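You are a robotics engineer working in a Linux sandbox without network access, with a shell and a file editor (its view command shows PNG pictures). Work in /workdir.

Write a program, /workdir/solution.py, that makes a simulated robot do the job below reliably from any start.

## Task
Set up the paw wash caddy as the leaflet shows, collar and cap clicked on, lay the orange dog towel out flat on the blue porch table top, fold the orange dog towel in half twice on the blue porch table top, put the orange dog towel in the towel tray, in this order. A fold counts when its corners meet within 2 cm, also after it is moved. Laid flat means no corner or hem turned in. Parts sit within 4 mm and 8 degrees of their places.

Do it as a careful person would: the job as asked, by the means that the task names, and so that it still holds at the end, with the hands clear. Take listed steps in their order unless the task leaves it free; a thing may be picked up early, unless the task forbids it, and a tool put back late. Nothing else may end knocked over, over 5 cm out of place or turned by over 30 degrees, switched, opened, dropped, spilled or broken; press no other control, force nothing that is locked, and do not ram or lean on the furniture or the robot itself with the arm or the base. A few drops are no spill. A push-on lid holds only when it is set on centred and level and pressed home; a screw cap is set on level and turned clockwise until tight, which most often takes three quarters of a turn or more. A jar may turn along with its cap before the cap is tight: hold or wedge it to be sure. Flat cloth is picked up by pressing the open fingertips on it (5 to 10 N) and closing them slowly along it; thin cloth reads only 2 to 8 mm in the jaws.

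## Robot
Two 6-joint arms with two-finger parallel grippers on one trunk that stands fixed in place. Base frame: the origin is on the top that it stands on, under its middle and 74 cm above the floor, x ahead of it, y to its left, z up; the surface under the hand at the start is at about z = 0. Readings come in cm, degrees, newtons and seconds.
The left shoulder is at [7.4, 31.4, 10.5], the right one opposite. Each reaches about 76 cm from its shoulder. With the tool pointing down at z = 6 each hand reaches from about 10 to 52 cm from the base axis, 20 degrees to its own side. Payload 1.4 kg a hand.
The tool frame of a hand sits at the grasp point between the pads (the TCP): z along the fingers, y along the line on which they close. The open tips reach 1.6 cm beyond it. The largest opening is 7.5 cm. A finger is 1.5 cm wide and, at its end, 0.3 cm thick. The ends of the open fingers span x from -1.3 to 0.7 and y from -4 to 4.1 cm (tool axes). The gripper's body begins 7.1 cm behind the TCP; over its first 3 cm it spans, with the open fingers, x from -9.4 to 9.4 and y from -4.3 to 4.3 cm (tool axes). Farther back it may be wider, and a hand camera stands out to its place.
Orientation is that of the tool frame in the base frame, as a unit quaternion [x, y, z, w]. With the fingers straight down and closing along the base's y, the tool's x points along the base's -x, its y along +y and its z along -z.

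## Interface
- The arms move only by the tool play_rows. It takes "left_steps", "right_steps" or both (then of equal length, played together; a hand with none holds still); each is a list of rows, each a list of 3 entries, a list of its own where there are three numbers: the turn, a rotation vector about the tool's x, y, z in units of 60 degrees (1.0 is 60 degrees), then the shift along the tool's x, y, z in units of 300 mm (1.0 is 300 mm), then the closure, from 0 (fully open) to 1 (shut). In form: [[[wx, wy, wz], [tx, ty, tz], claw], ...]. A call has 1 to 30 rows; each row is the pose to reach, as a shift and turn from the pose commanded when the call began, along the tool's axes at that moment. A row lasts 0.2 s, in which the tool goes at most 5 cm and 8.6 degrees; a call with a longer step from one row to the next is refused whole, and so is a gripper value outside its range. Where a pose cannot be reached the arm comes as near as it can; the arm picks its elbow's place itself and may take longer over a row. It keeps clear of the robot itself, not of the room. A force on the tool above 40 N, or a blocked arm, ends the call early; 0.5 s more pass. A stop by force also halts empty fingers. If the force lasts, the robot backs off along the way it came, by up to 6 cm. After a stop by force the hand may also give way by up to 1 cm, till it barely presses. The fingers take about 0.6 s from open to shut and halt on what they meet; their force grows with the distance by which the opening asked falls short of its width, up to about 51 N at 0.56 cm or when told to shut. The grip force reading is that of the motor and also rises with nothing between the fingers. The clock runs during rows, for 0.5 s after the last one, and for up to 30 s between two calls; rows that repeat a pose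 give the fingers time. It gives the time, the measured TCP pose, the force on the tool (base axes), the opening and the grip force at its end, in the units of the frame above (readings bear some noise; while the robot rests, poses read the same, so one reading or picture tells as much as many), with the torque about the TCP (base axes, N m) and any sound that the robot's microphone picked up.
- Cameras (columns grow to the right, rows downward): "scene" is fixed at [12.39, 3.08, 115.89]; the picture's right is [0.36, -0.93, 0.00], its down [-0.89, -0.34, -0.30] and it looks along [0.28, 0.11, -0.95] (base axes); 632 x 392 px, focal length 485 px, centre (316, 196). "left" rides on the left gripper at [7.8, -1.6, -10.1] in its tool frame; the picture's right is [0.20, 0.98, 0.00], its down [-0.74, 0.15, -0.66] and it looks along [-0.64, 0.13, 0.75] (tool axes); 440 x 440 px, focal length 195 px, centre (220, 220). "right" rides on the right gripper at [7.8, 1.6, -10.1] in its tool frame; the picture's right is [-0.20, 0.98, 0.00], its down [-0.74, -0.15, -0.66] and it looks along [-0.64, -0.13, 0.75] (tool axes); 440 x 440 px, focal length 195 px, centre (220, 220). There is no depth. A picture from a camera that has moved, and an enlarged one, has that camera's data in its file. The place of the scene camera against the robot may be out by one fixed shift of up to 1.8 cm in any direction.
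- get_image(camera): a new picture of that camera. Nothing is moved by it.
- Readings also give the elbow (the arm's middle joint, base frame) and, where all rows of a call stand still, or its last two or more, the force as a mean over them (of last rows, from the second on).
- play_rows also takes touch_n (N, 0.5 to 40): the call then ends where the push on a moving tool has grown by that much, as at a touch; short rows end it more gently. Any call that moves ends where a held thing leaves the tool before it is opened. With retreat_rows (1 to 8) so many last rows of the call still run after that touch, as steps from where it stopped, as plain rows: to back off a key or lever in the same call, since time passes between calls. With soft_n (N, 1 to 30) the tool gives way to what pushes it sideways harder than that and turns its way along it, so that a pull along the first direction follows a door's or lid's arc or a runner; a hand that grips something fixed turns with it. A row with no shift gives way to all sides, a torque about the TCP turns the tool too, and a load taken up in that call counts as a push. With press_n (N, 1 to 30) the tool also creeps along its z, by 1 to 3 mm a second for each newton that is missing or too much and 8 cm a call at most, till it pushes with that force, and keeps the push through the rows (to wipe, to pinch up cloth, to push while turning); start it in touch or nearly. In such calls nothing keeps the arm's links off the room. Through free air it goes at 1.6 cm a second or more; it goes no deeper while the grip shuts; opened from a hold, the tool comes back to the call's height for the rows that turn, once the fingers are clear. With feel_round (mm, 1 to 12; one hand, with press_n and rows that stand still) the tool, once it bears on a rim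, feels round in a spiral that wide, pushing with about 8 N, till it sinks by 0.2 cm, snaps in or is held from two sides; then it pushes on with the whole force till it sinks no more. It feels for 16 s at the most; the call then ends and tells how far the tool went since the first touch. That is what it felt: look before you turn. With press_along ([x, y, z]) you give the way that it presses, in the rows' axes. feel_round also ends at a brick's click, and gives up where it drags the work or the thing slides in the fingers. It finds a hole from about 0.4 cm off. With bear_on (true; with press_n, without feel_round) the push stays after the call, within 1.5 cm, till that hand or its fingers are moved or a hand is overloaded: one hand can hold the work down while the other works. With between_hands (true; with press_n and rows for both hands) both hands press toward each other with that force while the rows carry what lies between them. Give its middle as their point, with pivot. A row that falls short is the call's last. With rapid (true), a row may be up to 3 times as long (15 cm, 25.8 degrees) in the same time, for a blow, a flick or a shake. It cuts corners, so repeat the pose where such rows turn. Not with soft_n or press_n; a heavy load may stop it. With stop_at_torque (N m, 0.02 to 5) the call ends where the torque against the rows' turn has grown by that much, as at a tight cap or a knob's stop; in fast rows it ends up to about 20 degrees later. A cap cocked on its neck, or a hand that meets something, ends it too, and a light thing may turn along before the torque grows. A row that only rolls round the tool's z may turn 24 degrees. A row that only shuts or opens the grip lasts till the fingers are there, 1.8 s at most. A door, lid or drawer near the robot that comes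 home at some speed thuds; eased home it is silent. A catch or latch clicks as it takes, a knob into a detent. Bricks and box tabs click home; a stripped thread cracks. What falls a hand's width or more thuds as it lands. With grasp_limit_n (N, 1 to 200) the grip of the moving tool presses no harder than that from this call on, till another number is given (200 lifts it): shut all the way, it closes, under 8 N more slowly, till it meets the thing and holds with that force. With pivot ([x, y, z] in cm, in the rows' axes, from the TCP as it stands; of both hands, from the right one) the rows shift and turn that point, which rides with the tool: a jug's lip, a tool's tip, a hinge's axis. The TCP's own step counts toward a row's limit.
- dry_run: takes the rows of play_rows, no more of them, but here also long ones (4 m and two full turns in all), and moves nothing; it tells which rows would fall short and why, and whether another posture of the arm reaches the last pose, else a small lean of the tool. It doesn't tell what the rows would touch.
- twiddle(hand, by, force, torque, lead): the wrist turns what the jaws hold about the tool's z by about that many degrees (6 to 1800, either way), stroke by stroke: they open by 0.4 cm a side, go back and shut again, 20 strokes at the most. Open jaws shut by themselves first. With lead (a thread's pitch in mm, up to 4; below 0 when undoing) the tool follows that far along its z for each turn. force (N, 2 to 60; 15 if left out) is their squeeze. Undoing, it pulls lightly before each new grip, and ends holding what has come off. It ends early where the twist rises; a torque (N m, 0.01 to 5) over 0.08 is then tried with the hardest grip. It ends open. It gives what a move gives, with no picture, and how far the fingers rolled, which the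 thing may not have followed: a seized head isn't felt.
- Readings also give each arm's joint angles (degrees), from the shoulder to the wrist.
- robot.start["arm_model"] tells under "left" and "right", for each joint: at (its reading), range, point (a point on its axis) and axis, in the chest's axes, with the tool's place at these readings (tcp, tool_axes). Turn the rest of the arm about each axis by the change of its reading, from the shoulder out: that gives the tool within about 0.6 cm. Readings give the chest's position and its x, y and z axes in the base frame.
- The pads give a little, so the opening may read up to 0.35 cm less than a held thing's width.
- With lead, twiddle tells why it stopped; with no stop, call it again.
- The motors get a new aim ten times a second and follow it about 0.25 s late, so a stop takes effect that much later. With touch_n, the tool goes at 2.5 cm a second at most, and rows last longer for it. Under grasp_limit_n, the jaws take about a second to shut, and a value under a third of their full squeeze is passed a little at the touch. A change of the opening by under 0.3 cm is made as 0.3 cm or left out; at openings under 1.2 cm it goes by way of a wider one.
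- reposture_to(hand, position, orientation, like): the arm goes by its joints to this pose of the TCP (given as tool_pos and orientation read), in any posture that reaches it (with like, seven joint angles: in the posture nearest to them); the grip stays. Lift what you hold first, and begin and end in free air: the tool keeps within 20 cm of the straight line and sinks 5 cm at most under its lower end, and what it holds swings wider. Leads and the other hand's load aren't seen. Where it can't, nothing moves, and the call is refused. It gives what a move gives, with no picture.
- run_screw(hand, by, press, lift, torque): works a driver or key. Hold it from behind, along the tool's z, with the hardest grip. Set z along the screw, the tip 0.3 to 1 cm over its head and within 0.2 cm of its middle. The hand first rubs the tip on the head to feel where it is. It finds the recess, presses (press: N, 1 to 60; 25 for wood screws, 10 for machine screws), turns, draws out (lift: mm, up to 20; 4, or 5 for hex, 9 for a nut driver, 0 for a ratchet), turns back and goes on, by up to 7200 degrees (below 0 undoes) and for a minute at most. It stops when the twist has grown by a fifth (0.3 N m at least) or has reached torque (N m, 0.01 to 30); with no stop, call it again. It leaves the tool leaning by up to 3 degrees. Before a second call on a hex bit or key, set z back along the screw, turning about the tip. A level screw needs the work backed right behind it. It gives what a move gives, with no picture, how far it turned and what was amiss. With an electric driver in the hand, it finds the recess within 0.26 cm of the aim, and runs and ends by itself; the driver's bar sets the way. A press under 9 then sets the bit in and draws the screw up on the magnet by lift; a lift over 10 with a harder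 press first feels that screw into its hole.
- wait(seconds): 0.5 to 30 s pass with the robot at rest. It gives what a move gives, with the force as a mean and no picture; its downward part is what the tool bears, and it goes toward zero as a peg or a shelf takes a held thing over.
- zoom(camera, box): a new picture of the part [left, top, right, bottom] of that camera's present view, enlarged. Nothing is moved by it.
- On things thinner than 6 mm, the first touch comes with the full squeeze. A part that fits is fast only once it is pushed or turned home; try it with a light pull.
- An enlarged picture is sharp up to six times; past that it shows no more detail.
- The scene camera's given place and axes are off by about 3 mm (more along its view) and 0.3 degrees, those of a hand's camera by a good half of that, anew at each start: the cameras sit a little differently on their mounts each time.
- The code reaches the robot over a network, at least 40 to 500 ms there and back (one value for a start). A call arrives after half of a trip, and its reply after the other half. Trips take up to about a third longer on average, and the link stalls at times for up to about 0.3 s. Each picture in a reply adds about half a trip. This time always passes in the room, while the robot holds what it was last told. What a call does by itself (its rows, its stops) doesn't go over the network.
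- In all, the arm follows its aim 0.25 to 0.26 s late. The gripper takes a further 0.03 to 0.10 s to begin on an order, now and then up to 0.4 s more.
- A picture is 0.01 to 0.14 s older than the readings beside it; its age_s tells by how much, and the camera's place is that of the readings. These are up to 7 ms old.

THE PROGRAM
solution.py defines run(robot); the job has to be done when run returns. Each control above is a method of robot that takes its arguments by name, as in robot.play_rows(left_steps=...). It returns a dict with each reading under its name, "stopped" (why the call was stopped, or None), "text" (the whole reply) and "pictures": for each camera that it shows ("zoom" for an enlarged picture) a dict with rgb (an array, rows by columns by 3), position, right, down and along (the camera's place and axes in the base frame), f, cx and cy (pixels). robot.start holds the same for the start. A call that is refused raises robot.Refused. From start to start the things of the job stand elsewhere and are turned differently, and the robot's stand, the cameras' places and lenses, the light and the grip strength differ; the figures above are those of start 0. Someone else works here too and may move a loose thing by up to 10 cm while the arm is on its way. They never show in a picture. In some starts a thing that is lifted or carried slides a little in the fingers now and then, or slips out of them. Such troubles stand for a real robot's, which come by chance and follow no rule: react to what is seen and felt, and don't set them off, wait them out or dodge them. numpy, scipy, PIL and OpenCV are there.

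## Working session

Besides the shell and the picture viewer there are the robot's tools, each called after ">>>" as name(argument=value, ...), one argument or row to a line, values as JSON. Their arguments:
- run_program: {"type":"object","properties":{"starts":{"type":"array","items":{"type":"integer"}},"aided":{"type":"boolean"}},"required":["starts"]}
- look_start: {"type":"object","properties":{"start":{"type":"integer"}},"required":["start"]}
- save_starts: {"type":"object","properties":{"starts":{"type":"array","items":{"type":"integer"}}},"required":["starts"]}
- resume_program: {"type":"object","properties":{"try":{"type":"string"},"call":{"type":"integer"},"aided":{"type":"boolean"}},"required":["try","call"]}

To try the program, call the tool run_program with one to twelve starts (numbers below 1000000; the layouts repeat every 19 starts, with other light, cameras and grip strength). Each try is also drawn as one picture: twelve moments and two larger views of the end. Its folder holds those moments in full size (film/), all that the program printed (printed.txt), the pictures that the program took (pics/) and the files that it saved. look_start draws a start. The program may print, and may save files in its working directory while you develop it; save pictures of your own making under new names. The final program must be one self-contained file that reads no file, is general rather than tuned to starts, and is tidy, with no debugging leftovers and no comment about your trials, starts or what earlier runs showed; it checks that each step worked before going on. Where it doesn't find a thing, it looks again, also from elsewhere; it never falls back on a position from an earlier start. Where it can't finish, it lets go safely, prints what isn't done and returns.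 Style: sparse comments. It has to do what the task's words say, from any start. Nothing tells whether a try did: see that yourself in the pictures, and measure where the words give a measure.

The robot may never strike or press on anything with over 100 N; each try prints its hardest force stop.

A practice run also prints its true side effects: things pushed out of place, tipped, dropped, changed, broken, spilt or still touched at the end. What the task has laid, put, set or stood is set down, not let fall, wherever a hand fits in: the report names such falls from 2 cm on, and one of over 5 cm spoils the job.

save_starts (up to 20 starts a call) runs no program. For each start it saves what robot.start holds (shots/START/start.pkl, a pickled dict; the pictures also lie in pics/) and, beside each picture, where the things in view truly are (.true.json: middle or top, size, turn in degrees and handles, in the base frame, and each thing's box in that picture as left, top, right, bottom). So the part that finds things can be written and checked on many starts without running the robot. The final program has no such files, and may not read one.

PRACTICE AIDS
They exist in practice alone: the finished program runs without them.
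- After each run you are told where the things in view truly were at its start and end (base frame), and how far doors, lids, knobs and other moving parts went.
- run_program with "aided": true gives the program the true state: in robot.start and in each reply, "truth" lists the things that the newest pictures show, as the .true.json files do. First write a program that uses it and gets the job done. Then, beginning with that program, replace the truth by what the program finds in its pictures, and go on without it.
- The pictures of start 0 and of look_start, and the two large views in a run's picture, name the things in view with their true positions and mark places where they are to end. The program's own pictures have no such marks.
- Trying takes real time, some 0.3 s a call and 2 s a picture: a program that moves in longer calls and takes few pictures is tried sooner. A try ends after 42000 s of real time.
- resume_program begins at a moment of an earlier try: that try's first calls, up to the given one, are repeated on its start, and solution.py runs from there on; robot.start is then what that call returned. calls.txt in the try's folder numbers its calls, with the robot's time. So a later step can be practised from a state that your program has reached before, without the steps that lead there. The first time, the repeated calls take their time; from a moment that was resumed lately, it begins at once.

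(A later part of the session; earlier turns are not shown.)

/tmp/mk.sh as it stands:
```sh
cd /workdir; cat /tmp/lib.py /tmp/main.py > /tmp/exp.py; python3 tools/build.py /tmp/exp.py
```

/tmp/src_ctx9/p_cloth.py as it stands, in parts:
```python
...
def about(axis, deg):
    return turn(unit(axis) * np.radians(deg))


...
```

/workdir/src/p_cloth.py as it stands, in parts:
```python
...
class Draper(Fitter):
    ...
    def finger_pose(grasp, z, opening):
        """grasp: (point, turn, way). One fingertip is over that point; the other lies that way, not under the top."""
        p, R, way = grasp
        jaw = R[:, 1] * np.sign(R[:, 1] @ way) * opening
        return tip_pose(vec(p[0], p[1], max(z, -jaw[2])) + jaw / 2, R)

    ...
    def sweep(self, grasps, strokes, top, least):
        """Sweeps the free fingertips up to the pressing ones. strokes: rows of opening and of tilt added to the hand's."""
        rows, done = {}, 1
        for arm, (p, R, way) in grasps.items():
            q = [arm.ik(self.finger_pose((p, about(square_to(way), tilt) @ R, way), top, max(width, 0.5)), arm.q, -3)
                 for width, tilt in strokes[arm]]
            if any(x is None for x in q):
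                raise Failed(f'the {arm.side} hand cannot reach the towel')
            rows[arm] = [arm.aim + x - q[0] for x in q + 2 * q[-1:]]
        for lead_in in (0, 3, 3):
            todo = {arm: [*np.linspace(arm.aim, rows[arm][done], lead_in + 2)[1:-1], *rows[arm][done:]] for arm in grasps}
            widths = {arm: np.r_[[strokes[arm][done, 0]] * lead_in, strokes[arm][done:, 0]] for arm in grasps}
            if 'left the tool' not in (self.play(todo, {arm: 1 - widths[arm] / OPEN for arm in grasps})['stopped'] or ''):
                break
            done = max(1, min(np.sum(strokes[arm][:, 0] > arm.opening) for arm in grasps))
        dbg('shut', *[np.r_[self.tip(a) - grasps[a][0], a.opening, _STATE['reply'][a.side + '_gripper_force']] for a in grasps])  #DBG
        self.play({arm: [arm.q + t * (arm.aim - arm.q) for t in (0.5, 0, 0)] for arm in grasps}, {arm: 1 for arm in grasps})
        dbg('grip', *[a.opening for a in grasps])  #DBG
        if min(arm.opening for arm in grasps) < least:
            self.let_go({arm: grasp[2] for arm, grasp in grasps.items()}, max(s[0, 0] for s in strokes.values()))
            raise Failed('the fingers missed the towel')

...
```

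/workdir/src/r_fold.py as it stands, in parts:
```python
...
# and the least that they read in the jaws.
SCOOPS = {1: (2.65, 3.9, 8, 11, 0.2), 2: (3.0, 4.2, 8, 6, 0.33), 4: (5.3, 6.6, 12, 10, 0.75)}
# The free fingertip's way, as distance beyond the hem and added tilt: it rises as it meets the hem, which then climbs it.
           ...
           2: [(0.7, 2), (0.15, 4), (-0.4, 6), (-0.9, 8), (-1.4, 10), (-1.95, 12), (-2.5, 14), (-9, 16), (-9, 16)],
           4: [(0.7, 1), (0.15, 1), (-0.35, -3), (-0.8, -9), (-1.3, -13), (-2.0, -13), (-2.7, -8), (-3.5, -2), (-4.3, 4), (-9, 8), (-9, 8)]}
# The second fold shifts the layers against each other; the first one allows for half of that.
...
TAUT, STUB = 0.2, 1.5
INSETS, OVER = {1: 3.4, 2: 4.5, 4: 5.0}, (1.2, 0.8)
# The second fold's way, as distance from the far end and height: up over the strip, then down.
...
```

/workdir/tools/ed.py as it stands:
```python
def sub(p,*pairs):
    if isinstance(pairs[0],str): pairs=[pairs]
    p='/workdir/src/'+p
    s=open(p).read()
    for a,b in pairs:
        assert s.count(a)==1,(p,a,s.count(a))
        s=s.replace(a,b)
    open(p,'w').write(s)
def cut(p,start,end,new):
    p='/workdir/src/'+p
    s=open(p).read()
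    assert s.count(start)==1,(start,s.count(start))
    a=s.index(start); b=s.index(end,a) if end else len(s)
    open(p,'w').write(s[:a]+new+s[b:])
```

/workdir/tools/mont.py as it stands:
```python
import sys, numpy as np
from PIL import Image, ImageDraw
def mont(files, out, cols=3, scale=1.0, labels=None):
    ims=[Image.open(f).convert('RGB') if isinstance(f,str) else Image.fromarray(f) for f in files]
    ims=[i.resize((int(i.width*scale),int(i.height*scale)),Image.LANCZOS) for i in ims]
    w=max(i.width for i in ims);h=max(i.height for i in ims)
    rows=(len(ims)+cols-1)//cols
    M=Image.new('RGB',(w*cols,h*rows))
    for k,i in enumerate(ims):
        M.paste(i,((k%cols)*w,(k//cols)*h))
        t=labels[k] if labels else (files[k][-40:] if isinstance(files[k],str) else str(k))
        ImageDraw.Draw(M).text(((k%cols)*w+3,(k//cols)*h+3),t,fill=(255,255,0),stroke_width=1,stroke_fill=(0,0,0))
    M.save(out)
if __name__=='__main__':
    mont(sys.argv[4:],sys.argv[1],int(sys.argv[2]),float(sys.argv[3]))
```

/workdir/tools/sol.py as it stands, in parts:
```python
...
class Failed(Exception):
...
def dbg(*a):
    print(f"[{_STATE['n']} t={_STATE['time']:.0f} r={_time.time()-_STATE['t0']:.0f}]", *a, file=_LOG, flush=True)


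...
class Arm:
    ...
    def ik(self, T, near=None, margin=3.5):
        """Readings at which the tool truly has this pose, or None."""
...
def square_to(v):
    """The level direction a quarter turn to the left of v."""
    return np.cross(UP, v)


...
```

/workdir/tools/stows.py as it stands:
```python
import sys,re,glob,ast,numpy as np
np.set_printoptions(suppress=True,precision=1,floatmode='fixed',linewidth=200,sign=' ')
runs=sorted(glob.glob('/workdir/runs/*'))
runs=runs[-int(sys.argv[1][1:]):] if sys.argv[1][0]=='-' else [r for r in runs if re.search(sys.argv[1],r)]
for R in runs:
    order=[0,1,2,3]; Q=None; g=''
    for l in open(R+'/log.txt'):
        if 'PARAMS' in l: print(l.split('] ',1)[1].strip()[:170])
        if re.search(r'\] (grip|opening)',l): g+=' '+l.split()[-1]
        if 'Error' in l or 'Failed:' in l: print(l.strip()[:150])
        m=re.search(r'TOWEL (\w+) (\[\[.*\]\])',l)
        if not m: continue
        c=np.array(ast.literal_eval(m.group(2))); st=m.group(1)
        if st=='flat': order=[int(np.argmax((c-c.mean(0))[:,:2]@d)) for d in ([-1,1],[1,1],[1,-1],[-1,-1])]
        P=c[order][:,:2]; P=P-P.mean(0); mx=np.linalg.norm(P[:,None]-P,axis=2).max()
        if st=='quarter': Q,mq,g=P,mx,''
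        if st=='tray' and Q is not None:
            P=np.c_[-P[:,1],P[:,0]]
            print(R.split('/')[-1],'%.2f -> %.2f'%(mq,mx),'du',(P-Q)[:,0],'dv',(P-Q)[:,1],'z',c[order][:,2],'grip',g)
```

>>> resume_program(
  try="098_start109",
  call=495,
  aided=true,
)

```text
start 109: the program ran to its end; ended at 833 s after 29 calls; force stops 0; side effects: none; picture: runs/112_start109/film.png
truly, at the start (base frame, cm): paw washer middle [35.6, 12.6, 4.1], turned 131.0 degrees; paw soap middle [24.9, 20.2, 5.0], turned 24.0 degrees; paw balm stick middle [31.7, 34.7, 3.8], turned 56.0 degrees; mud brush middle [27.9, 42.5, 3.5], turned 9.0 degrees; bristle liner middle [31.2, 25.2, 4.5], turned -180.0 degrees; splash collar middle [38.6, 48.0, 1.4], turned 14.0 degrees; balm cap middle [36.8, 21.0, 1.1], turned -3.0 degrees; orange dog towel middle [40.8, -1.5, 2.4], its own corners [[45.6, -3.1, 0.3], [50.4, 7.3, 0.3], [44.4, 0.3, 6.7], [34.9, -17.8, 2.0]], 24% lying open; blue porch table top top [57.5, 0.0, 0.0], turned -180.0 degrees; tray top [40.0, -35.0, 0.4], turned -90.0 degrees; towel tray middle [40.0, -35.0, 1.5], turned -90.0 degrees; paw wash caddy middle [50.0, 29.5, 1.5], turned -90.0 degrees
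truly, at the end (base frame, cm): paw washer middle [53.4, 32.8, 4.6], turned 156.0 degrees; paw soap middle [54.5, 25.2, 5.5], turned 16.0 degrees; paw balm stick middle [46.2, 25.1, 4.3], turned 41.0 degrees; mud brush middle [45.6, 32.6, 4.0], turned -27.0 degrees; bristle liner middle [53.4, 32.8, 5.4], turned 176.0 degrees; splash collar middle [53.4, 32.8, 8.9], turned 29.0 degrees; balm cap middle [46.2, 25.1, 7.5], turned 7.0 degrees; orange dog towel middle [40.8, -35.1, 1.6], its own corners [[31.3, -41.9, 1.8], [32.5, -42.3, 2.7], [30.7, -40.5, 0.7], [30.1, -40.8, 1.4]], 28% lying open; blue porch table top top [57.5, 0.0, 0.0], turned -180.0 degrees; tray top [40.0, -35.0, 0.4], turned -90.0 degrees; paw wash caddy middle [50.3, 29.5, 1.5], turned -89.0 degrees; towel tray middle [40.0, -35.0, 1.5], turned -90.0 degrees
```

>>> resume_program(
  try="100_start109",
  call=494,
  aided=true,
)

```text
start 109: the program ran to its end; ended at 832 s after 29 calls; force stops 0; side effects: none; picture: runs/113_start109/film.png
truly, at the start (base frame, cm): paw washer middle [35.6, 12.6, 4.1], turned 131.0 degrees; paw soap middle [24.9, 20.2, 5.0], turned 24.0 degrees; paw balm stick middle [31.7, 34.7, 3.8], turned 56.0 degrees; mud brush middle [27.9, 42.5, 3.5], turned 9.0 degrees; bristle liner middle [31.2, 25.2, 4.5], turned -180.0 degrees; splash collar middle [38.6, 48.0, 1.4], turned 14.0 degrees; balm cap middle [36.8, 21.0, 1.1], turned -3.0 degrees; orange dog towel middle [40.8, -1.5, 2.4], its own corners [[45.6, -3.1, 0.3], [50.4, 7.3, 0.3], [44.4, 0.3, 6.7], [34.9, -17.8, 2.0]], 24% lying open; blue porch table top top [57.5, 0.0, 0.0], turned -180.0 degrees; tray top [40.0, -35.0, 0.4], turned -90.0 degrees; towel tray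 middle [40.0, -35.0, 1.5], turned -90.0 degrees; paw wash caddy middle [50.0, 29.5, 1.5], turned -90.0 degrees
truly, at the end (base frame, cm): paw washer middle [53.4, 32.8, 4.6], turned 156.0 degrees; paw soap middle [54.5, 25.2, 5.5], turned 16.0 degrees; paw balm stick middle [46.2, 25.1, 4.3], turned 41.0 degrees; mud brush middle [45.6, 32.6, 4.0], turned -27.0 degrees; bristle liner middle [53.4, 32.8, 5.4], turned 176.0 degrees; splash collar middle [53.4, 32.8, 8.9], turned 29.0 degrees; balm cap middle [46.2, 25.1, 7.5], turned 7.0 degrees; orange dog towel middle [40.7, -34.8, 1.6], its own corners [[31.7, -42.4, 0.8], [32.9, -42.6, 1.3], [30.1, -39.5, 0.7], [30.3, -40.6, 1.1]], 29% lying open; blue porch table top top [57.5, 0.0, 0.0], turned -180.0 degrees; tray top [40.0, -35.0, 0.4], turned -90.0 degrees; paw wash caddy middle [50.3, 29.5, 1.5], turned -89.0 degrees; towel tray middle [40.0, -35.0, 1.5], turned -90.0 degrees
```

```bash
cd /workdir; python3 tools/stows.py -4; F=""; for R in $(ls runs | tail -4); do grep -hE "holds|TOWEL (shut|down)" runs/$R/log.txt; F="$F $(ls runs/$R/d*.jpg | grep -E 'shut|down|towel_tray')"; done; python3 tools/mont.py v/a.png 6 0.6 $F
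```

```text
PARAMS {'x': 1}
110_start109 0.92 -> 1.90 du [-0.1  0.8 -0.5 -0.2] dv [-0.3 -0.2  1.1 -0.5] z [ 1.5  2.3  0.7  1.0] grip  0.88 0.85 0.8
PARAMS {'x': 1}
111_start109 1.43 -> 1.80 du [-0.1  0.9 -0.4 -0.4] dv [-0.4 -0.2  0.9 -0.2] z [ 1.7  2.5  0.7  0.7] grip  0.85 0.85 0.82
PARAMS {'x': 1}
112_start109 1.81 -> 2.83 du [-0.2  1.0 -0.6 -0.3] dv [ 0.2  0.2  0.0 -0.4] z [ 1.8  2.7  0.7  1.4] grip  1.1 1.05 1.02
PARAMS {'x': 1}
113_start109 1.84 -> 4.18 du [ 0.1  1.1 -1.1 -0.2] dv [ 0.4  0.6 -0.7 -0.3] z [ 0.8  1.3  0.7  1.1] grip  1.05 1.05 1.02
[505 t=796 r=13] holds [5.08 5.06]
[508 t=801 r=36] TOWEL shut [[39.3, 1.9, 3.2], [39.8, 2.5, 4.1], [38.2, 1.7, 0.7], [38.0, 1.3, 1.3]] top 5.0
[513 t=816 r=102] TOWEL down [[34.5, -42.1, 5.2], [34.8, -42.4, 6.0], [33.3, -40.4, 1.6], [32.5, -39.2, 1.9]] top 6.8
[503 t=794 r=14] holds [5.03 5.07]
[506 t=798 r=29] TOWEL shut [[38.3, 2.3, 2.9], [38.0, 3.2, 5.0], [37.8, 1.9, 1.6], [36.9, 1.7, 1.4]] top 5.4
[511 t=814 r=82] TOWEL down [[33.9, -42.7, 5.3], [34.8, -42.3, 6.8], [33.6, -42.4, 2.4], [32.9, -41.1, 2.6]] top 6.9
[505 t=795 r=16] holds [5.19 5.1 ]
[508 t=800 r=37] TOWEL shut [[40.0, 4.8, 4.9], [39.3, 5.5, 5.2], [38.0, 4.5, 0.3], [38.3, 4.3, 1.7]] top 5.6
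[513 t=815 r=94] TOWEL down [[34.5, -41.6, 6.9], [35.1, -41.5, 6.9], [33.3, -39.7, 2.2], [34.0, -40.3, 3.5]] top 6.9
[504 t=789 r=14] holds [5.12 5.07]
[507 t=794 r=39] TOWEL shut [[40.6, 4.7, 4.4], [39.4, 5.2, 5.2], [36.9, 4.3, 1.3], [37.9, 4.6, 1.0]] top 5.6
[512 t=809 r=103] TOWEL down [[34.4, -42.8, 6.2], [35.0, -42.1, 6.5], [34.0, -39.3, 2.8], [33.9, -40.0, 2.3]] top 7.0
```

View /workdir/v/a.png

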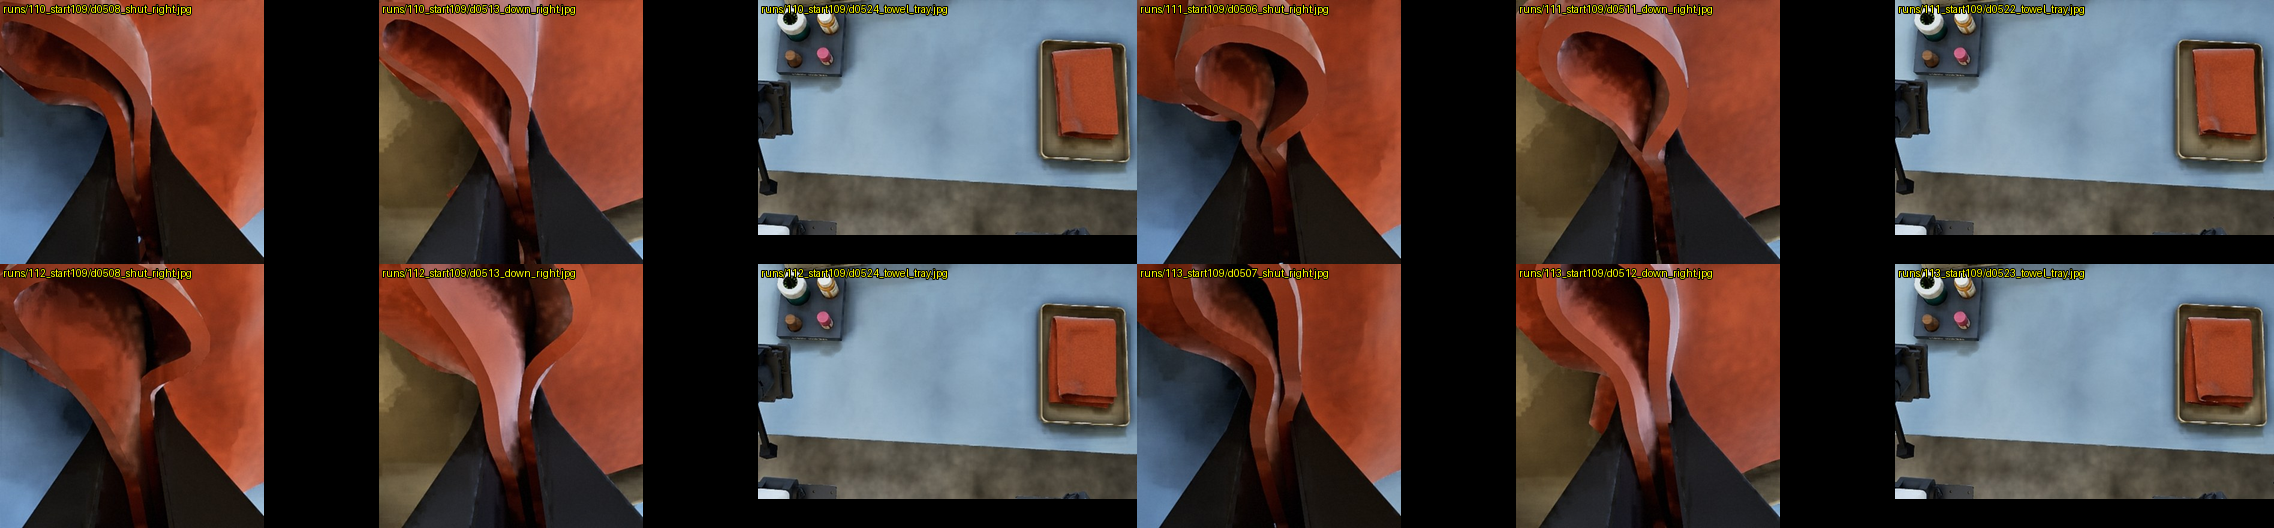

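```bash
cd /workdir && python3 - <<'E'
import sys; sys.path.insert(0,'tools')
from ed import *
sub('r_fold.py',("4: 5.0}, (1.2, 0.8)","4: 6.8}, (1.4, 0.9)"),("4: (5.3, 6.6, 12, 10, 0.75)","4: (4.1, 5.3, 14, 10, 0.7)"),
("[(0.7, 1), (0.15, 1), (-0.35, -3), (-0.8, -9), (-1.3, -13), (-2.0, -13), (-2.7, -8), (-3.5, -2), (-4.3, 4), (-9, 8), (-9, 8)]",
 "[(0.7, 2), (0.15, 3), (-0.25, -4), (-0.6, -11), (-1.0, -16), (-1.5, -16), (-2.1, -10), (-2.7, -3), (-9, 2), (-9, 4)]"))
sub('p_cloth.py',('''            q = [arm.ik(self.finger_pose((p, about(square_to(way), tilt) @ R, way), top, max(width, 0.5)), arm.q, -3)
                 for width, tilt in strokes[arm]]
            if any(x is None for x in q):
                raise Failed(f'the {arm.side} hand cannot reach the towel')
''','''            for share in (1, 0.85, 0.7, 0.5, 0):
                q = [arm.ik(self.finger_pose((p, about(square_to(way), share * tilt) @ R, way), top, max(width, 0.5)), arm.q, -3)
                     for width, tilt in strokes[arm]]
                if all(x is not None for x in q):
                    break
            else:
                raise Failed(f'the {arm.side} hand cannot reach the towel')
            dbg('share', share)  #DBG
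'''))
E
sh /tmp/mk.sh; printf "x=1\nx=1\nx=1\nx=1\n" > /tmp/queue.txt
```

```text
2758 lines
```

>>> resume_program(
  try="106_start109",
  call=495,
  aided=true,
)

```text
start 109: the program ran to its end; ended at 838 s after 29 calls; force stops 0; side effects: none; picture: runs/114_start109/film.png
truly, at the start (base frame, cm): paw washer middle [35.6, 12.6, 4.1], turned 131.0 degrees; paw soap middle [24.9, 20.2, 5.0], turned 24.0 degrees; paw balm stick middle [31.7, 34.7, 3.8], turned 56.0 degrees; mud brush middle [27.9, 42.5, 3.5], turned 9.0 degrees; bristle liner middle [31.2, 25.2, 4.5], turned -180.0 degrees; splash collar middle [38.6, 48.0, 1.4], turned 14.0 degrees; balm cap middle [36.8, 21.0, 1.1], turned -3.0 degrees; orange dog towel middle [40.8, -1.5, 2.4], its own corners [[45.6, -3.1, 0.3], [50.4, 7.3, 0.3], [44.4, 0.3, 6.7], [34.9, -17.8, 2.0]], 24% lying open; blue porch table top top [57.5, 0.0, 0.0], turned -180.0 degrees; tray top [40.0, -35.0, 0.4], turned -90.0 degrees; towel tray middle [40.0, -35.0, 1.5], turned -90.0 degrees; paw wash caddy middle [50.0, 29.5, 1.5], turned -90.0 degrees
truly, at the end (base frame, cm): paw washer middle [53.4, 32.8, 4.6], turned 156.0 degrees; paw soap middle [54.5, 25.2, 5.5], turned 16.0 degrees; paw balm stick middle [46.2, 25.1, 4.3], turned 41.0 degrees; mud brush middle [45.6, 32.6, 4.0], turned -27.0 degrees; bristle liner middle [53.4, 32.8, 5.4], turned 176.0 degrees; splash collar middle [53.4, 32.8, 8.9], turned 29.0 degrees; balm cap middle [46.2, 25.1, 7.5], turned 7.0 degrees; orange dog towel middle [41.0, -35.5, 1.6], its own corners [[31.4, -41.7, 1.8], [32.2, -42.6, 2.1], [30.8, -40.7, 0.8], [30.3, -40.7, 1.4]], 27% lying open; blue porch table top top [57.5, 0.0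, 0.0], turned -180.0 degrees; tray top [40.0, -35.0, 0.4], turned -90.0 degrees; paw wash caddy middle [50.3, 29.5, 1.5], turned -89.0 degrees; towel tray middle [40.0, -35.0, 1.5], turned -90.0 degrees
```

>>> resume_program(
  try="095_start109",
  call=493,
  aided=true,
)

```text
start 109: the program ran to its end; ended at 832 s after 29 calls; force stops 0; side effects: none; picture: runs/115_start109/film.png
truly, at the start (base frame, cm): paw washer middle [35.6, 12.6, 4.1], turned 131.0 degrees; paw soap middle [24.9, 20.2, 5.0], turned 24.0 degrees; paw balm stick middle [31.7, 34.7, 3.8], turned 56.0 degrees; mud brush middle [27.9, 42.5, 3.5], turned 9.0 degrees; bristle liner middle [31.2, 25.2, 4.5], turned -180.0 degrees; splash collar middle [38.6, 48.0, 1.4], turned 14.0 degrees; balm cap middle [36.8, 21.0, 1.1], turned -3.0 degrees; orange dog towel middle [40.8, -1.5, 2.4], its own corners [[45.6, -3.1, 0.3], [50.4, 7.3, 0.3], [44.4, 0.3, 6.7], [34.9, -17.8, 2.0]], 24% lying open; blue porch table top top [57.5, 0.0, 0.0], turned -180.0 degrees; tray top [40.0, -35.0, 0.4], turned -90.0 degrees; towel tray middle [40.0, -35.0, 1.5], turned -90.0 degrees; paw wash caddy middle [50.0, 29.5, 1.5], turned -90.0 degrees
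truly, at the end (base frame, cm): paw washer middle [53.4, 32.8, 4.6], turned 156.0 degrees; paw soap middle [54.5, 25.2, 5.5], turned 16.0 degrees; paw balm stick middle [46.2, 25.1, 4.3], turned 41.0 degrees; mud brush middle [45.6, 32.6, 4.0], turned -27.0 degrees; bristle liner middle [53.4, 32.8, 5.4], turned 176.0 degrees; splash collar middle [53.4, 32.8, 8.9], turned 29.0 degrees; balm cap middle [46.2, 25.1, 7.5], turned 7.0 degrees; orange dog towel middle [41.1, -34.9, 1.8], its own corners [[32.9, -42.5, 0.7], [33.4, -42.6, 1.8], [30.7, -40.6, 0.8], [29.7, -40.0, 1.4]], 27% lying open; blue porch table top top [57.5, 0.0, 0.0], turned -180.0 degrees; tray top [40.0, -35.0, 0.4], turned -90.0 degrees; paw wash caddy middle [50.3, 29.5, 1.5], turned -89.0 degrees; towel tray middle [40.0, -35.0, 1.5], turned -90.0 degrees
```

>>> resume_program(
  try="098_start109",
  call=495,
  aided=true,
)

```text
start 109: the program ran to its end; ended at 838 s after 29 calls; force stops 0; side effects: none; picture: runs/116_start109/film.png
truly, at the start (base frame, cm): paw washer middle [35.6, 12.6, 4.1], turned 131.0 degrees; paw soap middle [24.9, 20.2, 5.0], turned 24.0 degrees; paw balm stick middle [31.7, 34.7, 3.8], turned 56.0 degrees; mud brush middle [27.9, 42.5, 3.5], turned 9.0 degrees; bristle liner middle [31.2, 25.2, 4.5], turned -180.0 degrees; splash collar middle [38.6, 48.0, 1.4], turned 14.0 degrees; balm cap middle [36.8, 21.0, 1.1], turned -3.0 degrees; orange dog towel middle [40.8, -1.5, 2.4], its own corners [[45.6, -3.1, 0.3], [50.4, 7.3, 0.3], [44.4, 0.3, 6.7], [34.9, -17.8, 2.0]], 24% lying open; blue porch table top top [57.5, 0.0, 0.0], turned -180.0 degrees; tray top [40.0, -35.0, 0.4], turned -90.0 degrees; towel tray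 middle [40.0, -35.0, 1.5], turned -90.0 degrees; paw wash caddy middle [50.0, 29.5, 1.5], turned -90.0 degrees
truly, at the end (base frame, cm): paw washer middle [53.4, 32.8, 4.6], turned 156.0 degrees; paw soap middle [54.5, 25.2, 5.5], turned 16.0 degrees; paw balm stick middle [46.2, 25.1, 4.3], turned 41.0 degrees; mud brush middle [45.6, 32.6, 4.0], turned -27.0 degrees; bristle liner middle [53.4, 32.8, 5.4], turned 176.0 degrees; splash collar middle [53.4, 32.8, 8.9], turned 29.0 degrees; balm cap middle [46.2, 25.1, 7.5], turned 7.0 degrees; orange dog towel middle [41.0, -34.4, 1.7], its own corners [[32.5, -42.5, 1.6], [33.4, -42.3, 2.9], [31.4, -40.5, 0.7], [30.8, -40.8, 1.6]], 27% lying open; blue porch table top top [57.5, 0.0, 0.0], turned -180.0 degrees; tray top [40.0, -35.0, 0.4], turned -90.0 degrees; paw wash caddy middle [50.3, 29.5, 1.5], turned -89.0 degrees; towel tray middle [40.0, -35.0, 1.5], turned -90.0 degrees
```

>>> resume_program(
  try="100_start109",
  call=494,
  aided=true,
)

```text
start 109: the program ran to its end; ended at 826 s after 29 calls; force stops 0; side effects: none; picture: runs/117_start109/film.png
truly, at the start (base frame, cm): paw washer middle [35.6, 12.6, 4.1], turned 131.0 degrees; paw soap middle [24.9, 20.2, 5.0], turned 24.0 degrees; paw balm stick middle [31.7, 34.7, 3.8], turned 56.0 degrees; mud brush middle [27.9, 42.5, 3.5], turned 9.0 degrees; bristle liner middle [31.2, 25.2, 4.5], turned -180.0 degrees; splash collar middle [38.6, 48.0, 1.4], turned 14.0 degrees; balm cap middle [36.8, 21.0, 1.1], turned -3.0 degrees; orange dog towel middle [40.8, -1.5, 2.4], its own corners [[45.6, -3.1, 0.3], [50.4, 7.3, 0.3], [44.4, 0.3, 6.7], [34.9, -17.8, 2.0]], 24% lying open; blue porch table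 top top [57.5, 0.0, 0.0], turned -180.0 degrees; tray top [40.0, -35.0, 0.4], turned -90.0 degrees; towel tray middle [40.0, -35.0, 1.5], turned -90.0 degrees; paw wash caddy middle [50.0, 29.5, 1.5], turned -90.0 degrees
truly, at the end (base frame, cm): paw washer middle [53.4, 32.8, 4.6], turned 156.0 degrees; paw soap middle [54.5, 25.2, 5.5], turned 16.0 degrees; paw balm stick middle [46.2, 25.1, 4.3], turned 41.0 degrees; mud brush middle [45.6, 32.6, 4.0], turned -27.0 degrees; bristle liner middle [53.4, 32.8, 5.4], turned 176.0 degrees; splash collar middle [53.4, 32.8, 8.9], turned 29.0 degrees; balm cap middle [46.2, 25.1, 7.5], turned 7.0 degrees; orange dog towel middle [41.0, -34.8, 1.7], its own corners [[33.2, -43.2, 1.0], [33.3, -42.8, 1.9], [31.1, -40.6, 0.8], [30.6, -40.5, 1.8]], 27% lying open; blue porch table top top [57.5, 0.0, 0.0], turned -180.0 degrees; tray top [40.0, -35.0, 0.4], turned -90.0 degrees; paw wash caddy middle [50.3, 29.5, 1.5], turned -89.0 degrees; towel tray middle [40.0, -35.0, 1.5], turned -90.0 degrees
```

```bash
cd /workdir; python3 tools/stows.py -4; F=""; for R in $(ls runs | tail -4); do grep -hE "holds|share|\] (grip|shut)|TOWEL (shut|down)" runs/$R/log.txt; F="$F $(ls runs/$R/d*.jpg | grep -E 'shut|down|towel_tray')"; done; python3 tools/mont.py v/a.png 6 0.6 $F
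```

```text
PARAMS {'x': 1}
114_start109 0.92 -> 2.69 du [ 0.1  1.1 -0.8 -0.6] dv [ 0.5  0.4 -0.4 -0.6] z [ 1.8  2.1  0.8  1.4] grip  0.88 0.82 0.82
PARAMS {'x': 1}
115_start109 1.43 -> 4.52 du [ 0.8  1.9 -1.4 -1.4] dv [ 0.8  1.2 -0.9 -1.3] z [ 0.7  1.8  0.8  1.4] grip  0.82 0.8 0.8
PARAMS {'x': 1}
116_start109 1.81 -> 3.00 du [ 0.3  0.9 -0.8 -0.4] dv [ 0.5  0.2 -0.2 -0.6] z [ 1.6  2.9  0.7  1.6] grip  0.85 0.82 0.82
PARAMS {'x': 1}
117_start109 1.84 -> 3.75 du [ 0.4  0.8 -0.5 -0.8] dv [ 1.1  0.2 -0.5 -0.8] z [ 1.0  1.9  0.8  1.8] grip  0.85 0.8 0.8
[505 t=796 r=16] holds [3.9  6.89]
[505 t=796 r=16] share 1
[506 t=799 r=28] shut [-0.78 -1.18  1.15  0.9  51.6 ]
[507 t=800 r=34] grip 0.88
[508 t=800 r=35] TOWEL shut [[37.4, 0.0, 2.0], [38.1, 0.8, 3.1], [37.7, 0.0, 0.4], [37.1, -0.3, 1.5]] top 4.2
[513 t=816 r=99] TOWEL down [[31.5, -40.0, 2.4], [32.2, -40.5, 2.9], [30.9, -40.2, 1.5], [30.6, -39.6, 2.2]] top 5.9
[503 t=794 r=16] holds [3.86 6.9 ]
[503 t=794 r=16] share 1
[504 t=797 r=30] shut [ 0.19 -1.18  0.97  0.82 57.1 ]
[505 t=798 r=37] grip 0.82
[506 t=798 r=39] TOWEL shut [[38.7, 1.1, 1.7], [38.2, 2.0, 3.9], [37.8, 1.0, 0.5], [37.1, 0.3, 1.1]] top 4.0
[511 t=814 r=112] TOWEL down [[32.9, -42.8, 1.8], [33.5, -42.2, 4.6], [30.7, -40.3, 1.4], [30.2, -39.0, 3.0]] top 5.6
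[505 t=795 r=18] holds [4.01 6.8 ]
[505 t=795 r=18] share 1
[506 t=798 r=31] shut [ 0.13 -1.16  1.01  0.85 55.9 ]
[507 t=800 r=39] grip 0.85
[508 t=800 r=41] TOWEL shut [[40.8, 3.2, 2.6], [40.5, 4.9, 3.7], [38.7, 2.4, 1.2], [38.3, 3.0, 2.5]] top 4.8
[513 t=815 r=107] TOWEL down [[33.4, -42.6, 3.9], [34.5, -42.1, 4.8], [31.9, -40.1, 2.6], [32.3, -39.6, 4.2]] top 6.9
[504 t=789 r=17] holds [3.86 6.9 ]
[504 t=789 r=17] share 1
[505 t=792 r=29] shut [ 0.12 -1.11  1.05  0.88 57.1 ]
[506 t=793 r=35] grip 0.85
[507 t=793 r=36] TOWEL shut [[40.3, 2.3, 1.7], [40.2, 3.8, 3.0], [38.0, 2.2, 1.1], [38.0, 2.4, 2.0]] top 4.2
[512 t=809 r=96] TOWEL down [[33.2, -43.0, 2.6], [33.5, -42.4, 3.6], [31.8, -40.2, 2.4], [32.0, -39.5, 4.1]] top 5.6
```

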